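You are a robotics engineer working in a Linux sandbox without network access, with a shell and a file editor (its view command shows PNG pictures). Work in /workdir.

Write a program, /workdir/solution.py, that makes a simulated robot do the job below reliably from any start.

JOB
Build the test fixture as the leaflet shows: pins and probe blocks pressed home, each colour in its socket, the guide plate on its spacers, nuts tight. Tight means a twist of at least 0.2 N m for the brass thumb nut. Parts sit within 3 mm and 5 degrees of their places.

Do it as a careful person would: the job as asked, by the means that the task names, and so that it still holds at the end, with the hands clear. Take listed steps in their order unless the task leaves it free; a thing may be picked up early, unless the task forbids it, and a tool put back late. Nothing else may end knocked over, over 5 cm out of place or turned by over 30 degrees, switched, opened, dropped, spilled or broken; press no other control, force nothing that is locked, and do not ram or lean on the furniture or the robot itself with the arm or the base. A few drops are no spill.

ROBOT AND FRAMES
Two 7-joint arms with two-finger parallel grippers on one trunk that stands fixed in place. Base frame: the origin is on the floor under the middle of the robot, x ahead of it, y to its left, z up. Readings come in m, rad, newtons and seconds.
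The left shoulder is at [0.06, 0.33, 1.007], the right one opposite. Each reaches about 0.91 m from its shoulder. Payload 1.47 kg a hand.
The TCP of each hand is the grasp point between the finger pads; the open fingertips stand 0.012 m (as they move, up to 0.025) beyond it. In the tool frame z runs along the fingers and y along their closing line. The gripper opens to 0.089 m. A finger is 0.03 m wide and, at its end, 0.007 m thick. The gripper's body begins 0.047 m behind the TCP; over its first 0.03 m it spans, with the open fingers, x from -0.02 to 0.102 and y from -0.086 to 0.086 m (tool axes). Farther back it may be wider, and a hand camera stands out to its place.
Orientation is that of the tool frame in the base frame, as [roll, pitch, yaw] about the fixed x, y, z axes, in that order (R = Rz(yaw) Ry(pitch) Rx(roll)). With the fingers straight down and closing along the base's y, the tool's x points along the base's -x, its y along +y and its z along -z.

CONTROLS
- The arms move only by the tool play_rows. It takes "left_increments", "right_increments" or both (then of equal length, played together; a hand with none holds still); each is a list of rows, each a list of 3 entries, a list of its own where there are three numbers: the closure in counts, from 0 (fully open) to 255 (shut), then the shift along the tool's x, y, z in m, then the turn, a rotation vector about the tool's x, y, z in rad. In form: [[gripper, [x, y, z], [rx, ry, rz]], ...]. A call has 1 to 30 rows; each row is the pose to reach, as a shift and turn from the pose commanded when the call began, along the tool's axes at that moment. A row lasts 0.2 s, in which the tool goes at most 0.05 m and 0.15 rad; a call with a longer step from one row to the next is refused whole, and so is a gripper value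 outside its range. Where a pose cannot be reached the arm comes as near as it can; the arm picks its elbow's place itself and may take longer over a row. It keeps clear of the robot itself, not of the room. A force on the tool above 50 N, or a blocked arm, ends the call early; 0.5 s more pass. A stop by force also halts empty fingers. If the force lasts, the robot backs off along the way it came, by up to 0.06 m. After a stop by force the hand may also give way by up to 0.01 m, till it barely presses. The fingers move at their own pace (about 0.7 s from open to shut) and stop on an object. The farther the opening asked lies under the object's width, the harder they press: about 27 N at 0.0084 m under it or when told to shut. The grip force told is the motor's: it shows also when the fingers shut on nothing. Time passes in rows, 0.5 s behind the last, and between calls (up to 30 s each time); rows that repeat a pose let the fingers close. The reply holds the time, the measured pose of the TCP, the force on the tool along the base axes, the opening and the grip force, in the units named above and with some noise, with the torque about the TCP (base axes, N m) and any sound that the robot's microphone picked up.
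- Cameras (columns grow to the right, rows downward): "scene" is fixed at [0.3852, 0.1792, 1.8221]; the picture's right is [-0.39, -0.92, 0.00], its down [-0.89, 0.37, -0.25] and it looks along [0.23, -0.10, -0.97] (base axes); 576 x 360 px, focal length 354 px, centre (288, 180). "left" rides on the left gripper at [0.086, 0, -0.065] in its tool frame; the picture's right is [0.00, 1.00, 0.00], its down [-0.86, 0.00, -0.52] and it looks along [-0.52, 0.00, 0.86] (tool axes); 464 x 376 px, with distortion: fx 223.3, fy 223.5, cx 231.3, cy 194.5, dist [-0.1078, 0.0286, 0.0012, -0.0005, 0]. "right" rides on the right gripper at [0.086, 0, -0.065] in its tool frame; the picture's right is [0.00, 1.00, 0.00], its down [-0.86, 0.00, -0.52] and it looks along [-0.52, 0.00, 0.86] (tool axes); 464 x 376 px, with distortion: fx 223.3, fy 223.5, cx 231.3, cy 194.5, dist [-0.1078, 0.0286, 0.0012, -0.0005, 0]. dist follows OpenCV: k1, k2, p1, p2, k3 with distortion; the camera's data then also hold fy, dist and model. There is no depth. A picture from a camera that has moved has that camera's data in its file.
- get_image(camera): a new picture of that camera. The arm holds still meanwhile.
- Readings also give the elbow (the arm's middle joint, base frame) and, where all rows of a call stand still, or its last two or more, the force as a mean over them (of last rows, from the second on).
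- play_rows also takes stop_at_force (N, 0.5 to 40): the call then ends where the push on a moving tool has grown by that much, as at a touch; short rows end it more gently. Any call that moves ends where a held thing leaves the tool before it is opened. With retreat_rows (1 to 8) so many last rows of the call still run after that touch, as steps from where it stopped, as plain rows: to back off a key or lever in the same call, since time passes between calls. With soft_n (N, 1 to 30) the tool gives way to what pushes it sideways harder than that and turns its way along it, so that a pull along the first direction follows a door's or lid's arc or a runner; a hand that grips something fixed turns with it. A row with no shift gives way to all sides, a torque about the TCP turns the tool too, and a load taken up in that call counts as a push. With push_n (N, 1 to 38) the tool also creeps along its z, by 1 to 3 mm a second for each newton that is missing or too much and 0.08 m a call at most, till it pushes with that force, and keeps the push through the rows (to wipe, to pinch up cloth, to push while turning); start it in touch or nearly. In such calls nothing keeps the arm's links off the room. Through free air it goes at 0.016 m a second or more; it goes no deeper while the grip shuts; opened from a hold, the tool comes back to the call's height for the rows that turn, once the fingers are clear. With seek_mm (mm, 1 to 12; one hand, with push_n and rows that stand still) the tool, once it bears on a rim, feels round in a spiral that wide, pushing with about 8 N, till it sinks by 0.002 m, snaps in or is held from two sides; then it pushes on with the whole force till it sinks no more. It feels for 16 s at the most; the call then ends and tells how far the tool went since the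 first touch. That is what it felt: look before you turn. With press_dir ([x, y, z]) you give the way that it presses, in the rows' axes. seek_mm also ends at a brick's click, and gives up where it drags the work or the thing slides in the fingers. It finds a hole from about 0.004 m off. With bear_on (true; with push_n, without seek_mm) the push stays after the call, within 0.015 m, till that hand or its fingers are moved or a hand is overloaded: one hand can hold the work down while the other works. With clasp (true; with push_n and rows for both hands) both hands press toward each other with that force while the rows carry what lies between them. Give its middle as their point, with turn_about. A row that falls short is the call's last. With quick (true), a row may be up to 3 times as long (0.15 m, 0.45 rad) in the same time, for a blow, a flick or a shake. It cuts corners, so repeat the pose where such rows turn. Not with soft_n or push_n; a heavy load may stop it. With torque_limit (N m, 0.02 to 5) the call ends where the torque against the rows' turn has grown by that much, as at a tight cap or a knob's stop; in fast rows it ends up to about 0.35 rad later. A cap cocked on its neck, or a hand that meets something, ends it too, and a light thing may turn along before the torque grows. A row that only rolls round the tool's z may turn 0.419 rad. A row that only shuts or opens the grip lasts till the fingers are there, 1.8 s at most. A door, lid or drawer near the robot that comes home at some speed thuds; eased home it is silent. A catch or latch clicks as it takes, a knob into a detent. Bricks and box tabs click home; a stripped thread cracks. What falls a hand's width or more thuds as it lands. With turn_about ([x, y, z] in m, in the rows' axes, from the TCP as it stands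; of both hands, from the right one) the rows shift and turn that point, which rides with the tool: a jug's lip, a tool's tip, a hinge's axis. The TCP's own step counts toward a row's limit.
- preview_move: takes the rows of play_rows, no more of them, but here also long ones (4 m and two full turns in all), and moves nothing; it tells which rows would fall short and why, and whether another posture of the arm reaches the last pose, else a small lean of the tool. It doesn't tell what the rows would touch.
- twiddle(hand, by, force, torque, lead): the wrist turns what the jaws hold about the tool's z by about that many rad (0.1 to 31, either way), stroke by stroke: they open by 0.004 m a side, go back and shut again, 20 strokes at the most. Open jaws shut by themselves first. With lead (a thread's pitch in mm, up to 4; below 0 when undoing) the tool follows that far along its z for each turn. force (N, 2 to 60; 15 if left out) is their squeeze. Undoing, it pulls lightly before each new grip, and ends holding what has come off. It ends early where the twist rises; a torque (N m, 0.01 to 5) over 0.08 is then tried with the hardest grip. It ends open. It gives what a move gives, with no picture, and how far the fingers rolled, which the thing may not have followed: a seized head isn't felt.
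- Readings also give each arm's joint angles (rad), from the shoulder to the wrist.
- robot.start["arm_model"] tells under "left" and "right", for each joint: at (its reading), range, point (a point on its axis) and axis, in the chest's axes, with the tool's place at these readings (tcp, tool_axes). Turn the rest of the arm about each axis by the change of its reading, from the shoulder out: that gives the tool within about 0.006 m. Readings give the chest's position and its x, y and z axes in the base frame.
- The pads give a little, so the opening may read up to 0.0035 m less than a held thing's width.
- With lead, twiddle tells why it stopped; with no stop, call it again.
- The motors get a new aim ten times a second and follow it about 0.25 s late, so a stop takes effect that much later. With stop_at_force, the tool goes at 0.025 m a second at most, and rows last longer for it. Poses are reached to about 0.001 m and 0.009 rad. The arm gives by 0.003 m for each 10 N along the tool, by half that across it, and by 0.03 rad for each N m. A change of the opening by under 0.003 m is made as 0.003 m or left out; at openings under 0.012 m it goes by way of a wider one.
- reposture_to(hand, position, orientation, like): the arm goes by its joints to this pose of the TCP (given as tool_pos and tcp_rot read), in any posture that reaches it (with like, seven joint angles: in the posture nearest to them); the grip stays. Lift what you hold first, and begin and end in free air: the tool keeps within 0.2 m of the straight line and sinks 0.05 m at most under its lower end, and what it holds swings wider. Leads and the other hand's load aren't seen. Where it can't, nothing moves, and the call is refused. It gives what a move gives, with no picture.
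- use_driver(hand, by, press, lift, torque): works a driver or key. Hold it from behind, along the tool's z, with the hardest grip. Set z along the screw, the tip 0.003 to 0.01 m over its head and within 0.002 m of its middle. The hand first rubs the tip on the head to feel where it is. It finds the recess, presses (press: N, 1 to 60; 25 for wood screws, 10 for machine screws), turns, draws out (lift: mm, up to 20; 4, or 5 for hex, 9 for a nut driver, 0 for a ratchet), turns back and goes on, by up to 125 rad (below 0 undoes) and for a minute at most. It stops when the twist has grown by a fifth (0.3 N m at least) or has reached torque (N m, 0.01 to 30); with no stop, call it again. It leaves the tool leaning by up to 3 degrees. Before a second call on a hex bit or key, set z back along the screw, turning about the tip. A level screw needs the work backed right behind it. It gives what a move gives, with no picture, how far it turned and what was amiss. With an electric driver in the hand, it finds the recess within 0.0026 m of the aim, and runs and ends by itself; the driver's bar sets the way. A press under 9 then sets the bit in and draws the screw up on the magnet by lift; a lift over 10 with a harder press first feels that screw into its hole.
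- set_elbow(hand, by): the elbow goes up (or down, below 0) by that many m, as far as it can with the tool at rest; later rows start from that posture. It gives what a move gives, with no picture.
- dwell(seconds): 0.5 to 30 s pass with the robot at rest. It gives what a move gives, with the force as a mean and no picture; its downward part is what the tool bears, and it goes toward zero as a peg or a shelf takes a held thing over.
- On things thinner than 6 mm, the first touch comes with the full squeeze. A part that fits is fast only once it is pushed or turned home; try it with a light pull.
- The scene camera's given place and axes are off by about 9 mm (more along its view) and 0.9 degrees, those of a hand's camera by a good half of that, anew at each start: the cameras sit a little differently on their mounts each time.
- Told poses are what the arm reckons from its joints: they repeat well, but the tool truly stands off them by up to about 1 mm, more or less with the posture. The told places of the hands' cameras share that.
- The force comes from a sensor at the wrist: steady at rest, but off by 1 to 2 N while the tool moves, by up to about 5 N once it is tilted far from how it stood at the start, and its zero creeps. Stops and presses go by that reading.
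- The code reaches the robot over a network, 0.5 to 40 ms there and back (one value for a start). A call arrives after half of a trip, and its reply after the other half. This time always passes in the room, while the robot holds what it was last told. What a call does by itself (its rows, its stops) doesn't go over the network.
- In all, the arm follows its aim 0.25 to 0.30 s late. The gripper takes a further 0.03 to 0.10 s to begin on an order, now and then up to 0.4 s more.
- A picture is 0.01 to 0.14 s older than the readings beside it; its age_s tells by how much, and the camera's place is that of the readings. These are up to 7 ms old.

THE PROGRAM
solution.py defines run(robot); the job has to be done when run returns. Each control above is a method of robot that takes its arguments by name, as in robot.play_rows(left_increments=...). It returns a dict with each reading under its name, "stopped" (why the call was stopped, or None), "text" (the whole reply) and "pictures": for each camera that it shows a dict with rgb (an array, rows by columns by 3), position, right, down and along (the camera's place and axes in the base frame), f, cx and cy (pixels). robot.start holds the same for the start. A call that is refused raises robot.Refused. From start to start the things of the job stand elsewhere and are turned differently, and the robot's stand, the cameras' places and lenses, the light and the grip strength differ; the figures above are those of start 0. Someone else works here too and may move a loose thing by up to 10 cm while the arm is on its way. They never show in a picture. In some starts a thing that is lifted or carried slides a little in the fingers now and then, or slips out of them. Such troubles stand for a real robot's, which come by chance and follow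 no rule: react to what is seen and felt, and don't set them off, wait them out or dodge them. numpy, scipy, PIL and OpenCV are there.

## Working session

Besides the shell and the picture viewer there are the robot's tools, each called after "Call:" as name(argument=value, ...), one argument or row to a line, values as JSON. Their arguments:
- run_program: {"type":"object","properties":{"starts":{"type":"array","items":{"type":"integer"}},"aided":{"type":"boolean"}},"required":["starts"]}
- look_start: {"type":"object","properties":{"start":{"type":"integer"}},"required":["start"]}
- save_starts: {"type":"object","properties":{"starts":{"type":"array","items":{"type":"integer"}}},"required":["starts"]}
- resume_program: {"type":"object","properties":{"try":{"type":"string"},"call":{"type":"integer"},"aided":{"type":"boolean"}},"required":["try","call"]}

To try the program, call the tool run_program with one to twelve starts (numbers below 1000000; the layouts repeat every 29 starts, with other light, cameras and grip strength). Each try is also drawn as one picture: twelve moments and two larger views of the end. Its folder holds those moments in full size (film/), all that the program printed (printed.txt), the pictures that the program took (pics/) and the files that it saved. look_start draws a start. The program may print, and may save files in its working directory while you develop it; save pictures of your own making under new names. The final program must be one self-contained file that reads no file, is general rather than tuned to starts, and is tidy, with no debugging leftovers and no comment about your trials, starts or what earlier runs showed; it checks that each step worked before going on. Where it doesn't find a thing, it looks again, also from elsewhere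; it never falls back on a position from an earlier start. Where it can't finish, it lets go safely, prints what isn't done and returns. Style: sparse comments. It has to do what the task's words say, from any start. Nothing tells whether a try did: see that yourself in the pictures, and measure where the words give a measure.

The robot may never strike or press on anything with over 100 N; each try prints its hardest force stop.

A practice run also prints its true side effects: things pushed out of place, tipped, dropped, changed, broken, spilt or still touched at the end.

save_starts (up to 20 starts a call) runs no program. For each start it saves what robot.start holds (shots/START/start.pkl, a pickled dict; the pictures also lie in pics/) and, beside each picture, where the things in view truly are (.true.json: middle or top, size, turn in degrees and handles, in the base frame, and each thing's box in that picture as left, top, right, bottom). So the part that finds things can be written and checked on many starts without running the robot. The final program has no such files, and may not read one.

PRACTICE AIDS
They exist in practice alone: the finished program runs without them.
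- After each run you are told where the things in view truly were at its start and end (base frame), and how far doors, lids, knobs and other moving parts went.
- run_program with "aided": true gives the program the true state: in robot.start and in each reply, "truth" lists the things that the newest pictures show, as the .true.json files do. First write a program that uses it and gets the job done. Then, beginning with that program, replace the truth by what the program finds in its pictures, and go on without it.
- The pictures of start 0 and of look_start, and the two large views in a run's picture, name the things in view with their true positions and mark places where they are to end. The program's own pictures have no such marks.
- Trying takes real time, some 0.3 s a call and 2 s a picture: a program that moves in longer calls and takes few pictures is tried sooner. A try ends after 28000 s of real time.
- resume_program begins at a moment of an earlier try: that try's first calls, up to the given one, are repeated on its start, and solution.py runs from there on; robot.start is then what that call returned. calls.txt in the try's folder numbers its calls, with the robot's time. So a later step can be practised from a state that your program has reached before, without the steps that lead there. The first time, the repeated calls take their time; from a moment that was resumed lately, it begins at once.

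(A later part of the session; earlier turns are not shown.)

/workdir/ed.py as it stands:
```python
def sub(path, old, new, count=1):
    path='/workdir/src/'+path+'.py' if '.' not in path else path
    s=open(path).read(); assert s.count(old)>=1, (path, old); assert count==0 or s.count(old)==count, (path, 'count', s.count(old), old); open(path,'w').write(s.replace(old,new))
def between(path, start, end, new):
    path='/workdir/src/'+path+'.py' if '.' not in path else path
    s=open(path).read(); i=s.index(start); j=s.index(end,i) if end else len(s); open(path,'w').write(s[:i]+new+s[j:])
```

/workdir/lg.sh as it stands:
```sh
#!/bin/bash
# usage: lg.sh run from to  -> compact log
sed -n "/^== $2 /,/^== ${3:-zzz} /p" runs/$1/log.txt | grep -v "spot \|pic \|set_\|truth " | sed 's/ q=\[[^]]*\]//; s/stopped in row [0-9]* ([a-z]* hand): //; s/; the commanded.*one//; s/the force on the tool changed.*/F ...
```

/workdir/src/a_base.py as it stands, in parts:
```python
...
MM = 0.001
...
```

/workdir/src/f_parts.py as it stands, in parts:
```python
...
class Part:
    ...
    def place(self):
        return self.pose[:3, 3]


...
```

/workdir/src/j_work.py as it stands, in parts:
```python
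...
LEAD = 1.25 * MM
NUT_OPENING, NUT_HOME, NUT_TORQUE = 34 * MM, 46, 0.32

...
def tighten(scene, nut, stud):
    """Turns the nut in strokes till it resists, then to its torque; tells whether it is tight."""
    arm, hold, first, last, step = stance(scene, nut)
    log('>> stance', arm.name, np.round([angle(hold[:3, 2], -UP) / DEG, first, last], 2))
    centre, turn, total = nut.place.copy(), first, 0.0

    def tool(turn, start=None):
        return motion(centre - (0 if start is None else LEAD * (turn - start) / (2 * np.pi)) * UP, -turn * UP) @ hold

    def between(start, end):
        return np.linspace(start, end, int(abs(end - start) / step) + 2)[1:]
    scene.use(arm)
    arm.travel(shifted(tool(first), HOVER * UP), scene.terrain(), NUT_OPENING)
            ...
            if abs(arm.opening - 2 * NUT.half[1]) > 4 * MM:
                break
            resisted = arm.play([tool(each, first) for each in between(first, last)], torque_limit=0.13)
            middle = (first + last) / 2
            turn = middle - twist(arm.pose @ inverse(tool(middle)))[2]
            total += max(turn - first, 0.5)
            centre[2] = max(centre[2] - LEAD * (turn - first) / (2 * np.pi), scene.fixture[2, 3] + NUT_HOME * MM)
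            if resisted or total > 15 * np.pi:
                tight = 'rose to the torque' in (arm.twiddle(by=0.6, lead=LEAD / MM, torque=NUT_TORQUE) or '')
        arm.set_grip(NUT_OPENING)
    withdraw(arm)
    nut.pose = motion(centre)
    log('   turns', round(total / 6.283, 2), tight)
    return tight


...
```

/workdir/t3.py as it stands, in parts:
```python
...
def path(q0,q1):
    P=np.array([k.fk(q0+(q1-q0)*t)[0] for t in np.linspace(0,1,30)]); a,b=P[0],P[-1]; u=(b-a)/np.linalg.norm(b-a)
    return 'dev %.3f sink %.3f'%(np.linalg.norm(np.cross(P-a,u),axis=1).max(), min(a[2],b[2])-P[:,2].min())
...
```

View /workdir/runs/039_start95/film.png

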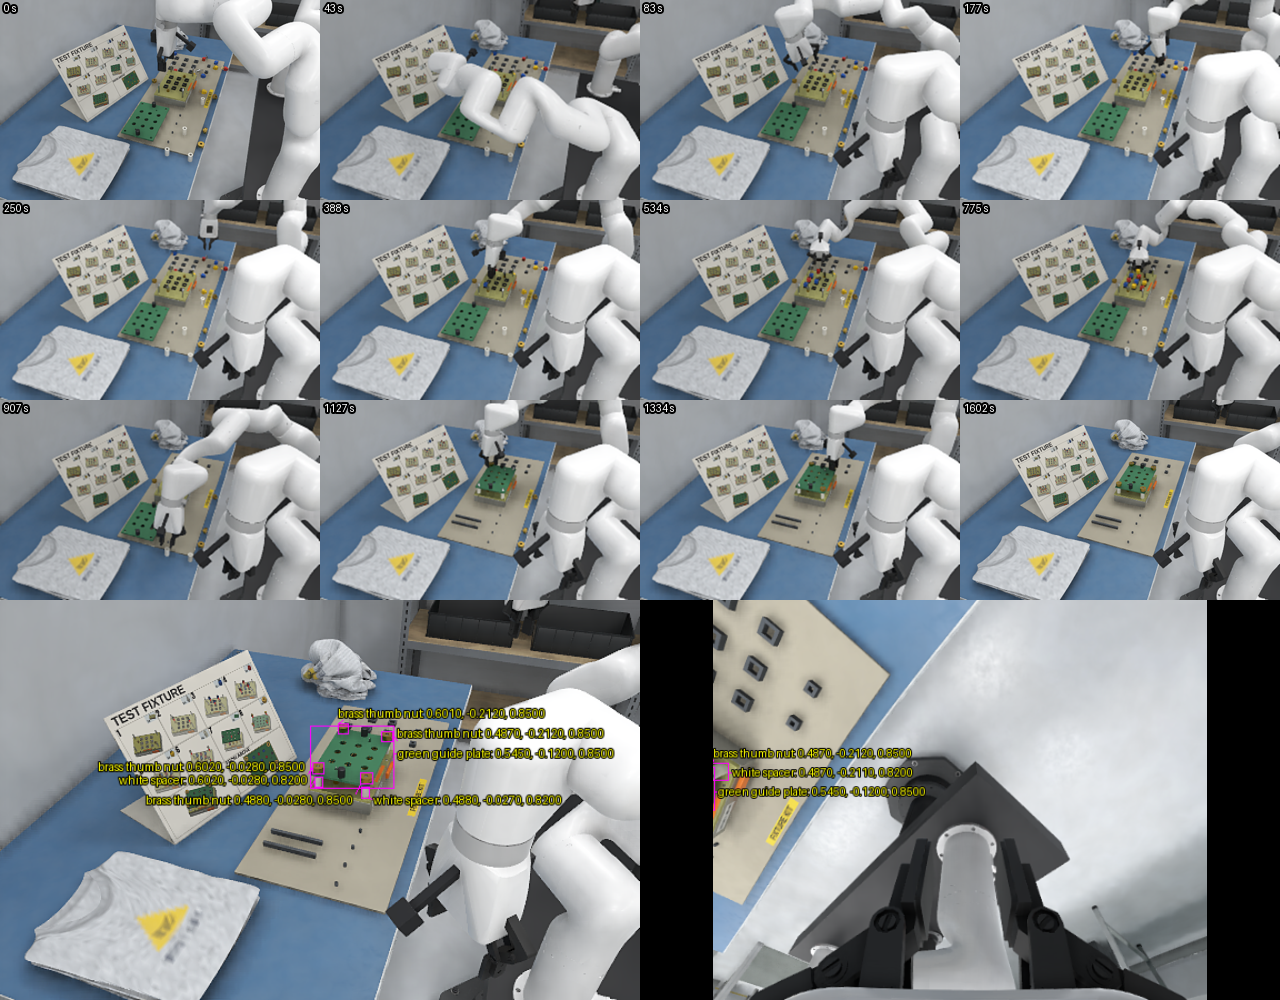

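```bash
cd /workdir; V=1 W=210 ./lg.sh 039_start102 20 | grep -v "play 1 \|play [0-9] p=" | sed 's/F=\[[^]]*\]//' | head -50; echo; V=1 W=210 ./lg.sh 039_start87 20 | grep -v "play 1 \|play [0-9] p=" | sed 's/F=\[[^]]*\]//'| head -24
```

```text
== 20 call 1411 t=2506 real=3936
>> stance right [0.   3.32 8.55]
  #1412 t=2511 l play 19 p=[0.2291, 0.4998, 1.0577] op=0.034   
  #1413 t=2517 r play 30 p=[0.7049, -0.1157, 0.9153] op=0.034   
   fixture [ 0.1  1.1 -0. ] [ 0.    0.   -8.57] 0.75 185
  #1417 t=2521 r play 2 stop_at_force=6 p=[0.7053, -0.1159, 0.8707] op=0.034   
  #1419 t=2523 r play 14 torque_limit=0.13 p=[0.7054, -0.1157, 0.8708] op=0.0265  the torque grew by the amount asked 
  #1420 t=2529 r twid by=0.6 lead=1.25 torque=0.32 p=[0.7056, -0.1158, 0.8705] op=0.04   
  #1421 t=2533 r play 10 p=[0.7043, -0.1154, 0.8695] op=0.026   
  #1422 t=2534 r play 14 torque_limit=0.13 p=[0.7046, -0.1156, 0.8685] op=0.026  the torque grew by the amount asked 
  #1423 t=2540 r twid by=0.6 lead=1.25 torque=0.32 p=[0.7046, -0.115, 0.8692] op=0.0396   
  #1424 t=2543 r play 10 p=[0.7049, -0.1158, 0.8697] op=0.026   
  #1425 t=2544 r play 14 torque_limit=0.13 p=[0.7048, -0.1157, 0.8697] op=0.026  the torque grew by the amount asked 
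  #1426 t=2550 r twid by=0.6 lead=1.25 torque=0.32 p=[0.705, -0.1154, 0.8696] op=0.0396   
  #1427 t=2553 r play 10 p=[0.7052, -0.1158, 0.8697] op=0.026   
  #1428 t=2554 r play 14 torque_limit=0.13 p=[0.705, -0.1159, 0.8686] op=0.026  the torque grew by the amount asked 
  #1429 t=2560 r twid by=0.6 lead=1.25 torque=0.32 p=[0.7055, -0.1158, 0.8694] op=0.0396   
  #1430 t=2563 r play 10 p=[0.7051, -0.1158, 0.8698] op=0.026   
  #1431 t=2564 r play 14 torque_limit=0.13 p=[0.7051, -0.1158, 0.8696] op=0.026  the torque grew by the amount asked 
  #1432 t=2570 r twid by=0.6 lead=1.25 torque=0.32 p=[0.7051, -0.1154, 0.8702] op=0.0389   
  #1433 t=2573 r play 10 p=[0.7049, -0.1157, 0.8694] op=0.0255   
  #1434 t=2574 r play 14 torque_limit=0.13 p=[0.7048, -0.1156, 0.8684] op=0.0255  the torque grew by the amount asked 
  #1435 t=2580 r twid by=0.6 lead=1.25 torque=0.32 p=[0.7051, -0.1156, 0.8694] op=0.0389   
  #1436 t=2583 r play 10 p=[0.7046, -0.1158, 0.8702] op=0.0255   
  #1437 t=2584 r play 14 torque_limit=0.13 p=[0.7047, -0.1159, 0.8699] op=0.026  the torque grew by the amount asked 
  #1438 t=2590 r twid by=0.6 lead=1.25 torque=0.32 p=[0.7047, -0.1159, 0.87] op=0.0389   
  #1439 t=2593 r play 10 p=[0.7049, -0.1156, 0.8688] op=0.0255   
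  #1440 t=2594 r play 14 torque_limit=0.13 p=[0.7049, -0.1156, 0.8685] op=0.0255  the torque grew by the amount asked 
  #1441 t=2600 r twid by=0.6 lead=1.25 torque=0.32 p=[0.7046, -0.1155, 0.8692] op=0.0389   
  #1442 t=2603 r play 10 p=[0.7047, -0.1157, 0.8695] op=0.0255   
  #1443 t=2603 r play 14 torque_limit=0.13 p=[0.7049, -0.1157, 0.8686] op=0.0255  the torque grew by the amount asked 
  #1444 t=2609 r twid by=0.6 lead=1.25 torque=0.32 p=[0.705, -0.1156, 0.8689] op=0.0389   
  #1445 t=2613 r play 10 p=[0.7053, -0.1155, 0.8697] op=0.0255   
  #1446 t=2613 r play 14 torque_limit=0.13 p=[0.7052, -0.1155, 0.8696] op=0.0255  the torque grew by the amount asked 
  #1447 t=2619 r twid by=0.6 lead=1.25 torque=0.32 p=[0.7055, -0.1154, 0.8692] op=0.0391   
  #1448 t=2622 r play 10 p=[0.7041, -0.1158, 0.8706] op=0.0255   
  #1449 t=2622 r play 14 torque_limit=0.13 p=[0.7041, -0.1158, 0.8705] op=0.0255  the torque grew by the amount asked 
  #1450 t=2628 r twid by=0.6 lead=1.25 torque=0.32 p=[0.7051, -0.1156, 0.8702] op=0.0384   
  #1451 t=2632 r play 10 p=[0.7044, -0.1157, 0.8704] op=0.0255   
  #1452 t=2633 r play 14 torque_limit=0.13 p=[0.7047, -0.1158, 0.87] op=0.0255  the torque grew by the amount asked 
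  #1453 t=2638 r twid by=0.6 lead=1.25 torque=0.32 p=[0.7045, -0.1156, 0.8706] op=0.0384   
  #1454 t=2641 r play 10 p=[0.7047, -0.1157, 0.869] op=0.0255   
  #1455 t=2642 r play 14 torque_limit=0.13 p=[0.7047, -0.1158, 0.8685] op=0.0255  the torque grew by the amount asked 
  #1456 t=2648 r twid by=0.6 lead=1.25 torque=0.32 p=[0.705, -0.1157, 0.8691] op=0.0389   
  #1457 t=2651 r play 10 p=[0.7049, -0.1158, 0.869] op=0.0255   
  #1458 t=2652 r play 14 torque_limit=0.13 p=[0.7046, -0.1157, 0.8684] op=0.0255  the torque grew by the amount asked 
  #1459 t=2658 r twid by=0.6 lead=1.25 torque=0.32 p=[0.7051, -0.1155, 0.8688] op=0.0384   
  #1460 t=2661 r play 10 p=[0.7048, -0.1156, 0.8699] op=0.0255   
  #1461 t=2662 r play 14 torque_limit=0.13 p=[0.7048, -0.1156, 0.8698] op=0.0255  the torque grew by the amount asked 
  #1462 t=2667 r twid by=0.6 lead=1.25 torque=0.32 p=[0.7049, -0.1156, 0.8694] op=0.0384   

== 20 call 1067 t=1934 real=3009
>> stance right [18.    4.8   6.98]
  #1068 t=1939 l play 20 p=[0.2295, 0.5003, 1.0564] op=0.0341   
  #1069 t=1943 r play 19 p=[0.7517, -0.0692, 0.9156] op=0.0341   
   fixture [-0.6 -0.2 -0. ] [-0.    0.    0.03] 0.42 230
  #1075 t=1948 r play 2 stop_at_force=6 p=[0.7528, -0.0689, 0.8722] op=0.0341   
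  #1077 t=1951 r play 16 torque_limit=0.13 p=[0.7518, -0.0676, 0.8727] op=0.0255  the torque grew by the amount asked 
  #1078 t=1957 r twid by=0.6 lead=1.25 torque=0.32 p=[0.7516, -0.0685, 0.873] op=0.0393   
  #1079 t=1960 r play 10 p=[0.7516, -0.0687, 0.8726] op=0.0255   
  #1080 t=1961 r play 16 torque_limit=0.13 p=[0.7516, -0.068, 0.8725] op=0.0255  the torque grew by the amount asked 
  #1081 t=1974 r twid by=0.6 lead=1.25 torque=0.32 p=[0.7507, -0.0683, 0.8726] op=0.0393   
  #1082 t=1977 r play 10 p=[0.7517, -0.0688, 0.8726] op=0.0255   
  #1083 t=1978 r play 16 torque_limit=0.13 p=[0.7515, -0.0679, 0.8722] op=0.0255  the torque grew by the amount asked 
  #1084 t=1984 r twid by=0.6 lead=1.25 torque=0.32 p=[0.7506, -0.0683, 0.8726] op=0.0385   
  #1085 t=1988 r play 10 p=[0.7518, -0.0687, 0.8731] op=0.0255   
  #1086 t=1988 r play 16 torque_limit=0.13 p=[0.7518, -0.068, 0.8731] op=0.0255  the torque grew by the amount asked 
  #1087 t=1995 r twid by=0.6 lead=1.25 torque=0.32 p=[0.7506, -0.0682, 0.8727] op=0.0385   
  #1088 t=1998 r play 10 p=[0.7514, -0.0683, 0.8724] op=0.0255   
  #1089 t=1999 r play 16 torque_limit=0.13 p=[0.7518, -0.0677, 0.8726] op=0.0255  the torque grew by the amount asked 
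  #1090 t=2005 r twid by=0.6 lead=1.25 torque=0.32 p=[0.7506, -0.0678, 0.8725] op=0.0385   
  #1091 t=2008 r play 10 p=[0.7514, -0.0687, 0.8732] op=0.0255   
  #1092 t=2009 r play 16 torque_limit=0.13 p=[0.7514, -0.0687, 0.8731] op=0.0255  the torque grew by the amount asked 
  #1093 t=2015 r twid by=0.6 lead=1.25 torque=0.32 p=[0.7498, -0.0686, 0.8737] op=0.0385   
  #1094 t=2018 r play 10 p=[0.7518, -0.0685, 0.8723] op=0.0252   
```

```bash
cd /workdir; grep -rhi "rolled\|rose to\|slip" runs/01[3-9]*/*.txt runs/03[01]*/*.txt 2>/dev/null | cut -c1-330 | sed 's/[0-9]\+\.[0-9]\+/N/g' | sort | uniq -c | sort -rn | head; grep -rhi "slip\|rose to" runs/01[3-9]*/*.txt | cut -c1-300 | head -8; for d in runs/03[279]_start*; do echo -n "$d twid: "; grep -c twid $d/log.txt; done
```

```text
      3 twidd t=N l p=[N, N, N] F=[N, -N, -N] op=N the jaws are shut, and hold nothing {'fingers rolled': N, 'strokes': 0}
      3     ['fingers rolled: N', 'strokes: 0', 'stopped: the jaws are shut, and hold nothing'] [N, N, N]
      1 twidd t=N l p=[N, N, N] F=[N, -N, -N] op=N the twist at the wrist rose to the torque asked for {'fingers rolled': N, 'strokes': 3}
      1 twidd t=N l p=[N, N, N] F=[N, -N, -N] op=N  {'fingers rolled': N, 'strokes': 7}
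      1 twidd t=N l p=[N, N, N] F=[N, -N, -N] op=N  {'fingers rolled': N, 'strokes': 6}
      1 twidd [2936] t=N l p=[N, -N, N] F=[N, -N, N] op=N the twist at the wrist rose to the torque asked for {'fingers rolled': N, 'strokes': 2}
      1 twidd [2919] t=N l p=[N, -N, N] F=[N, N, N] op=N the twist at the wrist rose to the torque asked for {'fingers rolled': N, 'strokes': 2}
      1 twidd [2484] t=N l p=[N, N, N] F=[N, -N, -N] op=N  {'fingers rolled': N, 'strokes': 2}
      1 twidd [2466] t=N l p=[N, N, N] F=[N, -N, -N] op=N the twist at the wrist rose to the torque asked for {'fingers rolled': N, 'strokes': 2}
      1 twidd [2447] t=N l p=[N, N, N] F=[N, -N, -N] op=N the twist at the wrist rose to the torque asked for {'fingers rolled': N, 'strokes': 2}
twidd t=347.4 l p=[0.5377, 0.0722, 0.8686] F=[0.2, -0.3, -0.3] op=0.0379 the twist at the wrist rose to the torque asked for {'fingers rolled': 2.583, 'strokes': 3}
    ['fingers rolled: 2.583', 'strokes: 3', 'stopped: the twist at the wrist rose to the torque asked for'] [0.05, 0.03, 0.0] -2.108
twidd [2447] t=283.6 l p=[0.5373, 0.0736, 0.8718] F=[0.1, -0.3, -0.3] op=0.0401 the twist at the wrist rose to the torque asked for {'fingers rolled': 0.349, 'strokes': 2}
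twidd [2466] t=295.0 l p=[0.5372, 0.0737, 0.8718] F=[0.3, -0.1, -0.5] op=0.0379 the twist at the wrist rose to the torque asked for {'fingers rolled': 0.017, 'strokes': 2}
twidd [2919] t=482.1 l p=[0.648, -0.1062, 0.8726] F=[0.4, 0.1, 0.0] op=0.0384 the twist at the wrist rose to the torque asked for {'fingers rolled': 0.017, 'strokes': 2}
twidd [2936] t=493.7 l p=[0.6484, -0.106, 0.8722] F=[0.3, -0.2, 0.0] op=0.0384 the twist at the wrist rose to the torque asked for {'fingers rolled': 0.017, 'strokes': 2}
runs/032_start0 twid: 0
runs/032_start15 twid: 10
runs/032_start17 twid: 0
runs/032_start18 twid: 8
runs/032_start21 twid: 9
runs/032_start23 twid: 4
runs/037_start58 twid: 0
runs/037_start59 twid: 0
runs/037_start65 twid: 8
runs/037_start69 twid: 9
runs/037_start71 twid: 0
runs/037_start83 twid: 11
runs/039_start100 twid: 8
runs/039_start102 twid: 42
runs/039_start87 twid: 21
runs/039_start88 twid: 8
runs/039_start90 twid: 8
runs/039_start95 twid: 10
```

```bash
cd /workdir; cat > /tmp/e2.py <<'E'
import sys; sys.path.insert(0,'/workdir')
from ed import *
sub('j_work','NUT_OPENING, NUT_HOME, NUT_TORQUE = 34 * MM, 46, 0.32','NUT_OPENING, NUT_HOME = 34 * MM, 46\nFIRM_TORQUE, LEAST_TORQUE = 0.32, 0.25')
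sub('j_work','centre, turn, total = nut.place.copy(), first, 0.0','centre, turn, total, torque = nut.place.copy(), first, 0.0, FIRM_TORQUE')
sub('j_work',"""torque=NUT_TORQUE) or '')
""","""torque=torque) or '')
                torque = max(torque - 0.02, LEAST_TORQUE)  # a weak grip slips before the firm torque
""")
E
python3 /tmp/e2.py; cp -r src src_bak_039; awk 'length>120 && !/^ *(log|keep)\(/ {print FILENAME":"FNR": "length}' src/*.py | wc -l; python3 -m black --version; python3 -m pyflakes --version; python3 -m pycodestyle --version; python3 -m ruff --version; awk 'length>120 && !/^ *(log|keep)\(/ {print substr(FILENAME,5,3)":"FNR":"$0}' src/*.py
```

```text
46
e_a:25:            self.grown[margin] = cv2.morphologyEx(self.heights, cv2.MORPH_DILATE if margin > 0 else cv2.MORPH_OPEN, brush)
e_a:171:            rows = [[int(round(255 * (1 - np.clip(grip / STROKE, 0, 1)))), change[:3, 3].tolist(), twist(change).tolist()]
e_a:231:        points = np.concatenate([part for each in np.linspace(self.opening, opening, 3) for part in hand_skin(each, 8)] + [self.load])
e_a:244:        """Goes to the target and tells whether it got there. The posture drifts as the arm moves, so it is put right."""
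e_a:268:        """The cost and pose of the best view of the target from about this far, and this angle aside from a line of sight."""
e_a:269:        lean, way, yaw, far = grid(np.arange(2, 55, 10), np.arange(0, 360, 20), np.arange(0, 360, 20), (1, 1.25, 1.6, 2.1)).T
e_a:275:        cost += np.abs(self.posture(poses)[3] - (self.last_joint if spin is None else spin)) * (0.5 if spin is None else 3)
e_a:291:        while len(hull) > 1 and (hull[-1][1] - hull[-2][1]) * (x - hull[-2][0]) <= (y - hull[-2][1]) * (hull[-1][0] - hull[-2][0]):
f_p:25:                                      [(*p, 8.3) for p in SOCKETS] + [(*p, 4.8) for p in STUDS] + [(*p, 3.5) for p in BUSHES]])
f_p:70:        self.wide = [blur(field, 0.35 / np.linalg.norm(view.eye - spot)) for view, field in zip(self.views, self.narrow)]
f_p:73:        """For poses close to the first: how many pixels of edge across and along the form are confirmed, and of how many."""
f_p:161:    weights = {view: view.shows(points, solids, 8) * (0.25 / np.linalg.norm(points - view.eye, axis=1)) ** 4 for view in views}
g_s:40:        return mount @ motion(trial[:3], trial[3:6]), [nudged(pose, by) for pose, by in zip(poses, trial[6:].reshape(-1, 6))]
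g_s:64:    green = cv2.morphologyEx(np.uint8(hues(top_view(view, corner, (200, 300)))['green'] > 0.08), cv2.MORPH_CLOSE, np.ones((5, 5)))
g_s:80:        patch = cv2.drawContours(0 * green, list(map(cv2.convexHull, sorted(outlines, key=cv2.contourArea)[-1:])), -1, 1, -1)
g_s:81:        depths.append((cv2.distanceTransform(patch, cv2.DIST_L2, 3) - cv2.distanceTransform(1 - patch, cv2.DIST_L2, 3)).clip(-99))
g_s:133:    front = np.argmax(np.r_[0, np.maximum.accumulate(np.where(bare[:, 60:-60].mean(1) > 0.3, 0, np.arange(len(bare))))][:100])
h_s:71:            arm.mount, (self.fixture,) = calibrate(views, [(FIXTURE, self.fixture)], told, spread_of(search - 5, 8, 0, 4))
h_s:135:        found = detect(views, points, ground, self.bodies(near), [part for part in near if part.sure or close and part.share])
h_s:141:            shown = apart(part.place, spot) < radius - 10 * MM and any(view.shows(part.place[None])[0] for view in views)
h_s:203:                leads = [part for part in self.loose if part.name == name or not part.sure and name != 'plate' != part.name]
i_p:1:# For each form in its seat: its height over the deck and how far it sinks in (mm), the push (N), the tool's lean (degrees).
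i_p:2:SEATS = {PIN: (18, 9, 4, 92), BLOCK: (16, 8, 20, 26), SPACER: (16, STUD_TOP, 5, 46), PLATE: (32, 20, 8, 16), NUT: (53, 7, 5, 92)}
i_p:14:    return about(Y, pitch) @ frame(X, -UP) @ motion(np.multiply.outer(across * MM, X) + np.multiply.outer(deep * MM - fingertip(width), UP))
i_p:25:    """Poses of the tool in the part's frame that grip it by its sides, ends or shank, their costs and the width gripped."""
i_p:29:        return (form.turns[:, None] @ shank_holds(pitch, past)).reshape(-1, 4, 4), np.tile(costs, len(form.turns)), SHANK
i_p:35:        contact = grid(np.linspace(-0.95, 0.95, 12) if form is BLOCK else [0], [0], np.linspace(-0.95, 0.95, 20)) * form.half
i_p:54:    for points, margin, least, ample, weight in ((fingers[::11], 2, 1.2, 2, 0), (body[::11], 6, 5, 6, 0), (body, 6, 5, 15, 1),
i_p:94:        self.whim, self.mood = min(0.7 * failures, 4), np.random.default_rng(failures).normal(size=12) * np.tile([2, 2, 4, 60], 3)
i_p:119:        costs = sum(self.terrain.height(spots, margin) > spots[:, 2] + above * MM for margin, above in ((30, 1), (45, 1), (60, 40)))
i_p:137:            usual = [(pitch, across, 4) for pitch in (0, 10, -10, 20, -20) for across in (-8, 0, 8)] + [(-80, 4, 4), (-90, 12, 4)]
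i_p:173:            doubt = sum(2.5 * (distance(berth.poses, failed) < 0.5) + 2 * (apart(berth.poses[:, :3, 3], failed[:3, 3]) < 10 * MM)
i_p:177:                cameras = (self.part.pose @ holds[usable, None])[..., :3, 0], (berth.poses @ holds[usable, None])[..., :3, 0]
i_p:178:                totals = (taking[usable, None] + berth.efforts(arm, holds[usable]) + doubt + 0.15 * angle(*cameras)).ravel()
i_p:185:                    self.hold, self.opening, self.width = holds[usable[best // count]], openings[usable[best // count]], width
i_p:198:        terrain, spare = (self.terrain, [12, 6]) if distance(skew, np.eye(4)) < 0.1 else (self.scene.terrain(), [24, 15])
i_p:202:        room[:, askew] += crowding(self.terrain, shifted(tools[askew], 15 * MM * way_back(tools[askew])), openings[1]) / 2
i_p:217:        gaps = np.array([terrain.gap(shifted(part.pose, share * shifts), self.form.skin, 1) for share in np.linspace(0, 1, 7)])
i_p:220:        gains = np.minimum(self.onward(ends) + 40 * length, 20 + 80 * (afar - afar.min())) + 1500 * (gaps[0] - gaps.min(0) - MM).clip(0)
i_p:247:        ways = [(extra + 6 * (by == 'shank' and off_tray), by, about(up, turn)) for extra, turn in turns for by in grips]
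j_w:64:    seen = fit(part.shape, part.pose, [inside], (8, 5, 3, 2, 1), spread_of(1.5, 0.15, 1.5 if part.form.square else 3, 2))
j_w:72:    """Takes steps of a push (N) and a sway along x and y (mm) around the tool pose, till a snap or this height over it."""
j_w:151:        if arrived and distance(arm.aim, view.carrier) < 0.5 > distance(planned, tool) and apart(planned.T[3], tool.T[3]) < 6 * MM:
j_w:224:                options.append((4 / (last - first) + 0.4 / step + 0.2 * arm.parked + 0.03 * abs(pitch), arm, hold, first, last, step))
j_w:250:            rows = [arm.aim, *paced(straight(arm.aim, tool(turn))), *map(tool, between(turn, first)), tool(first), tool(first)]
j_w:344:    blocks = [(colour + ' block', socket) for colour in COLOURS for socket, shown in zip(SOCKETS, colours) if shown == colour]
python3.13: No module named black
python3.13: No module named pyflakes
python3.13: No module named pycodestyle
python3.13: No module named ruff
```

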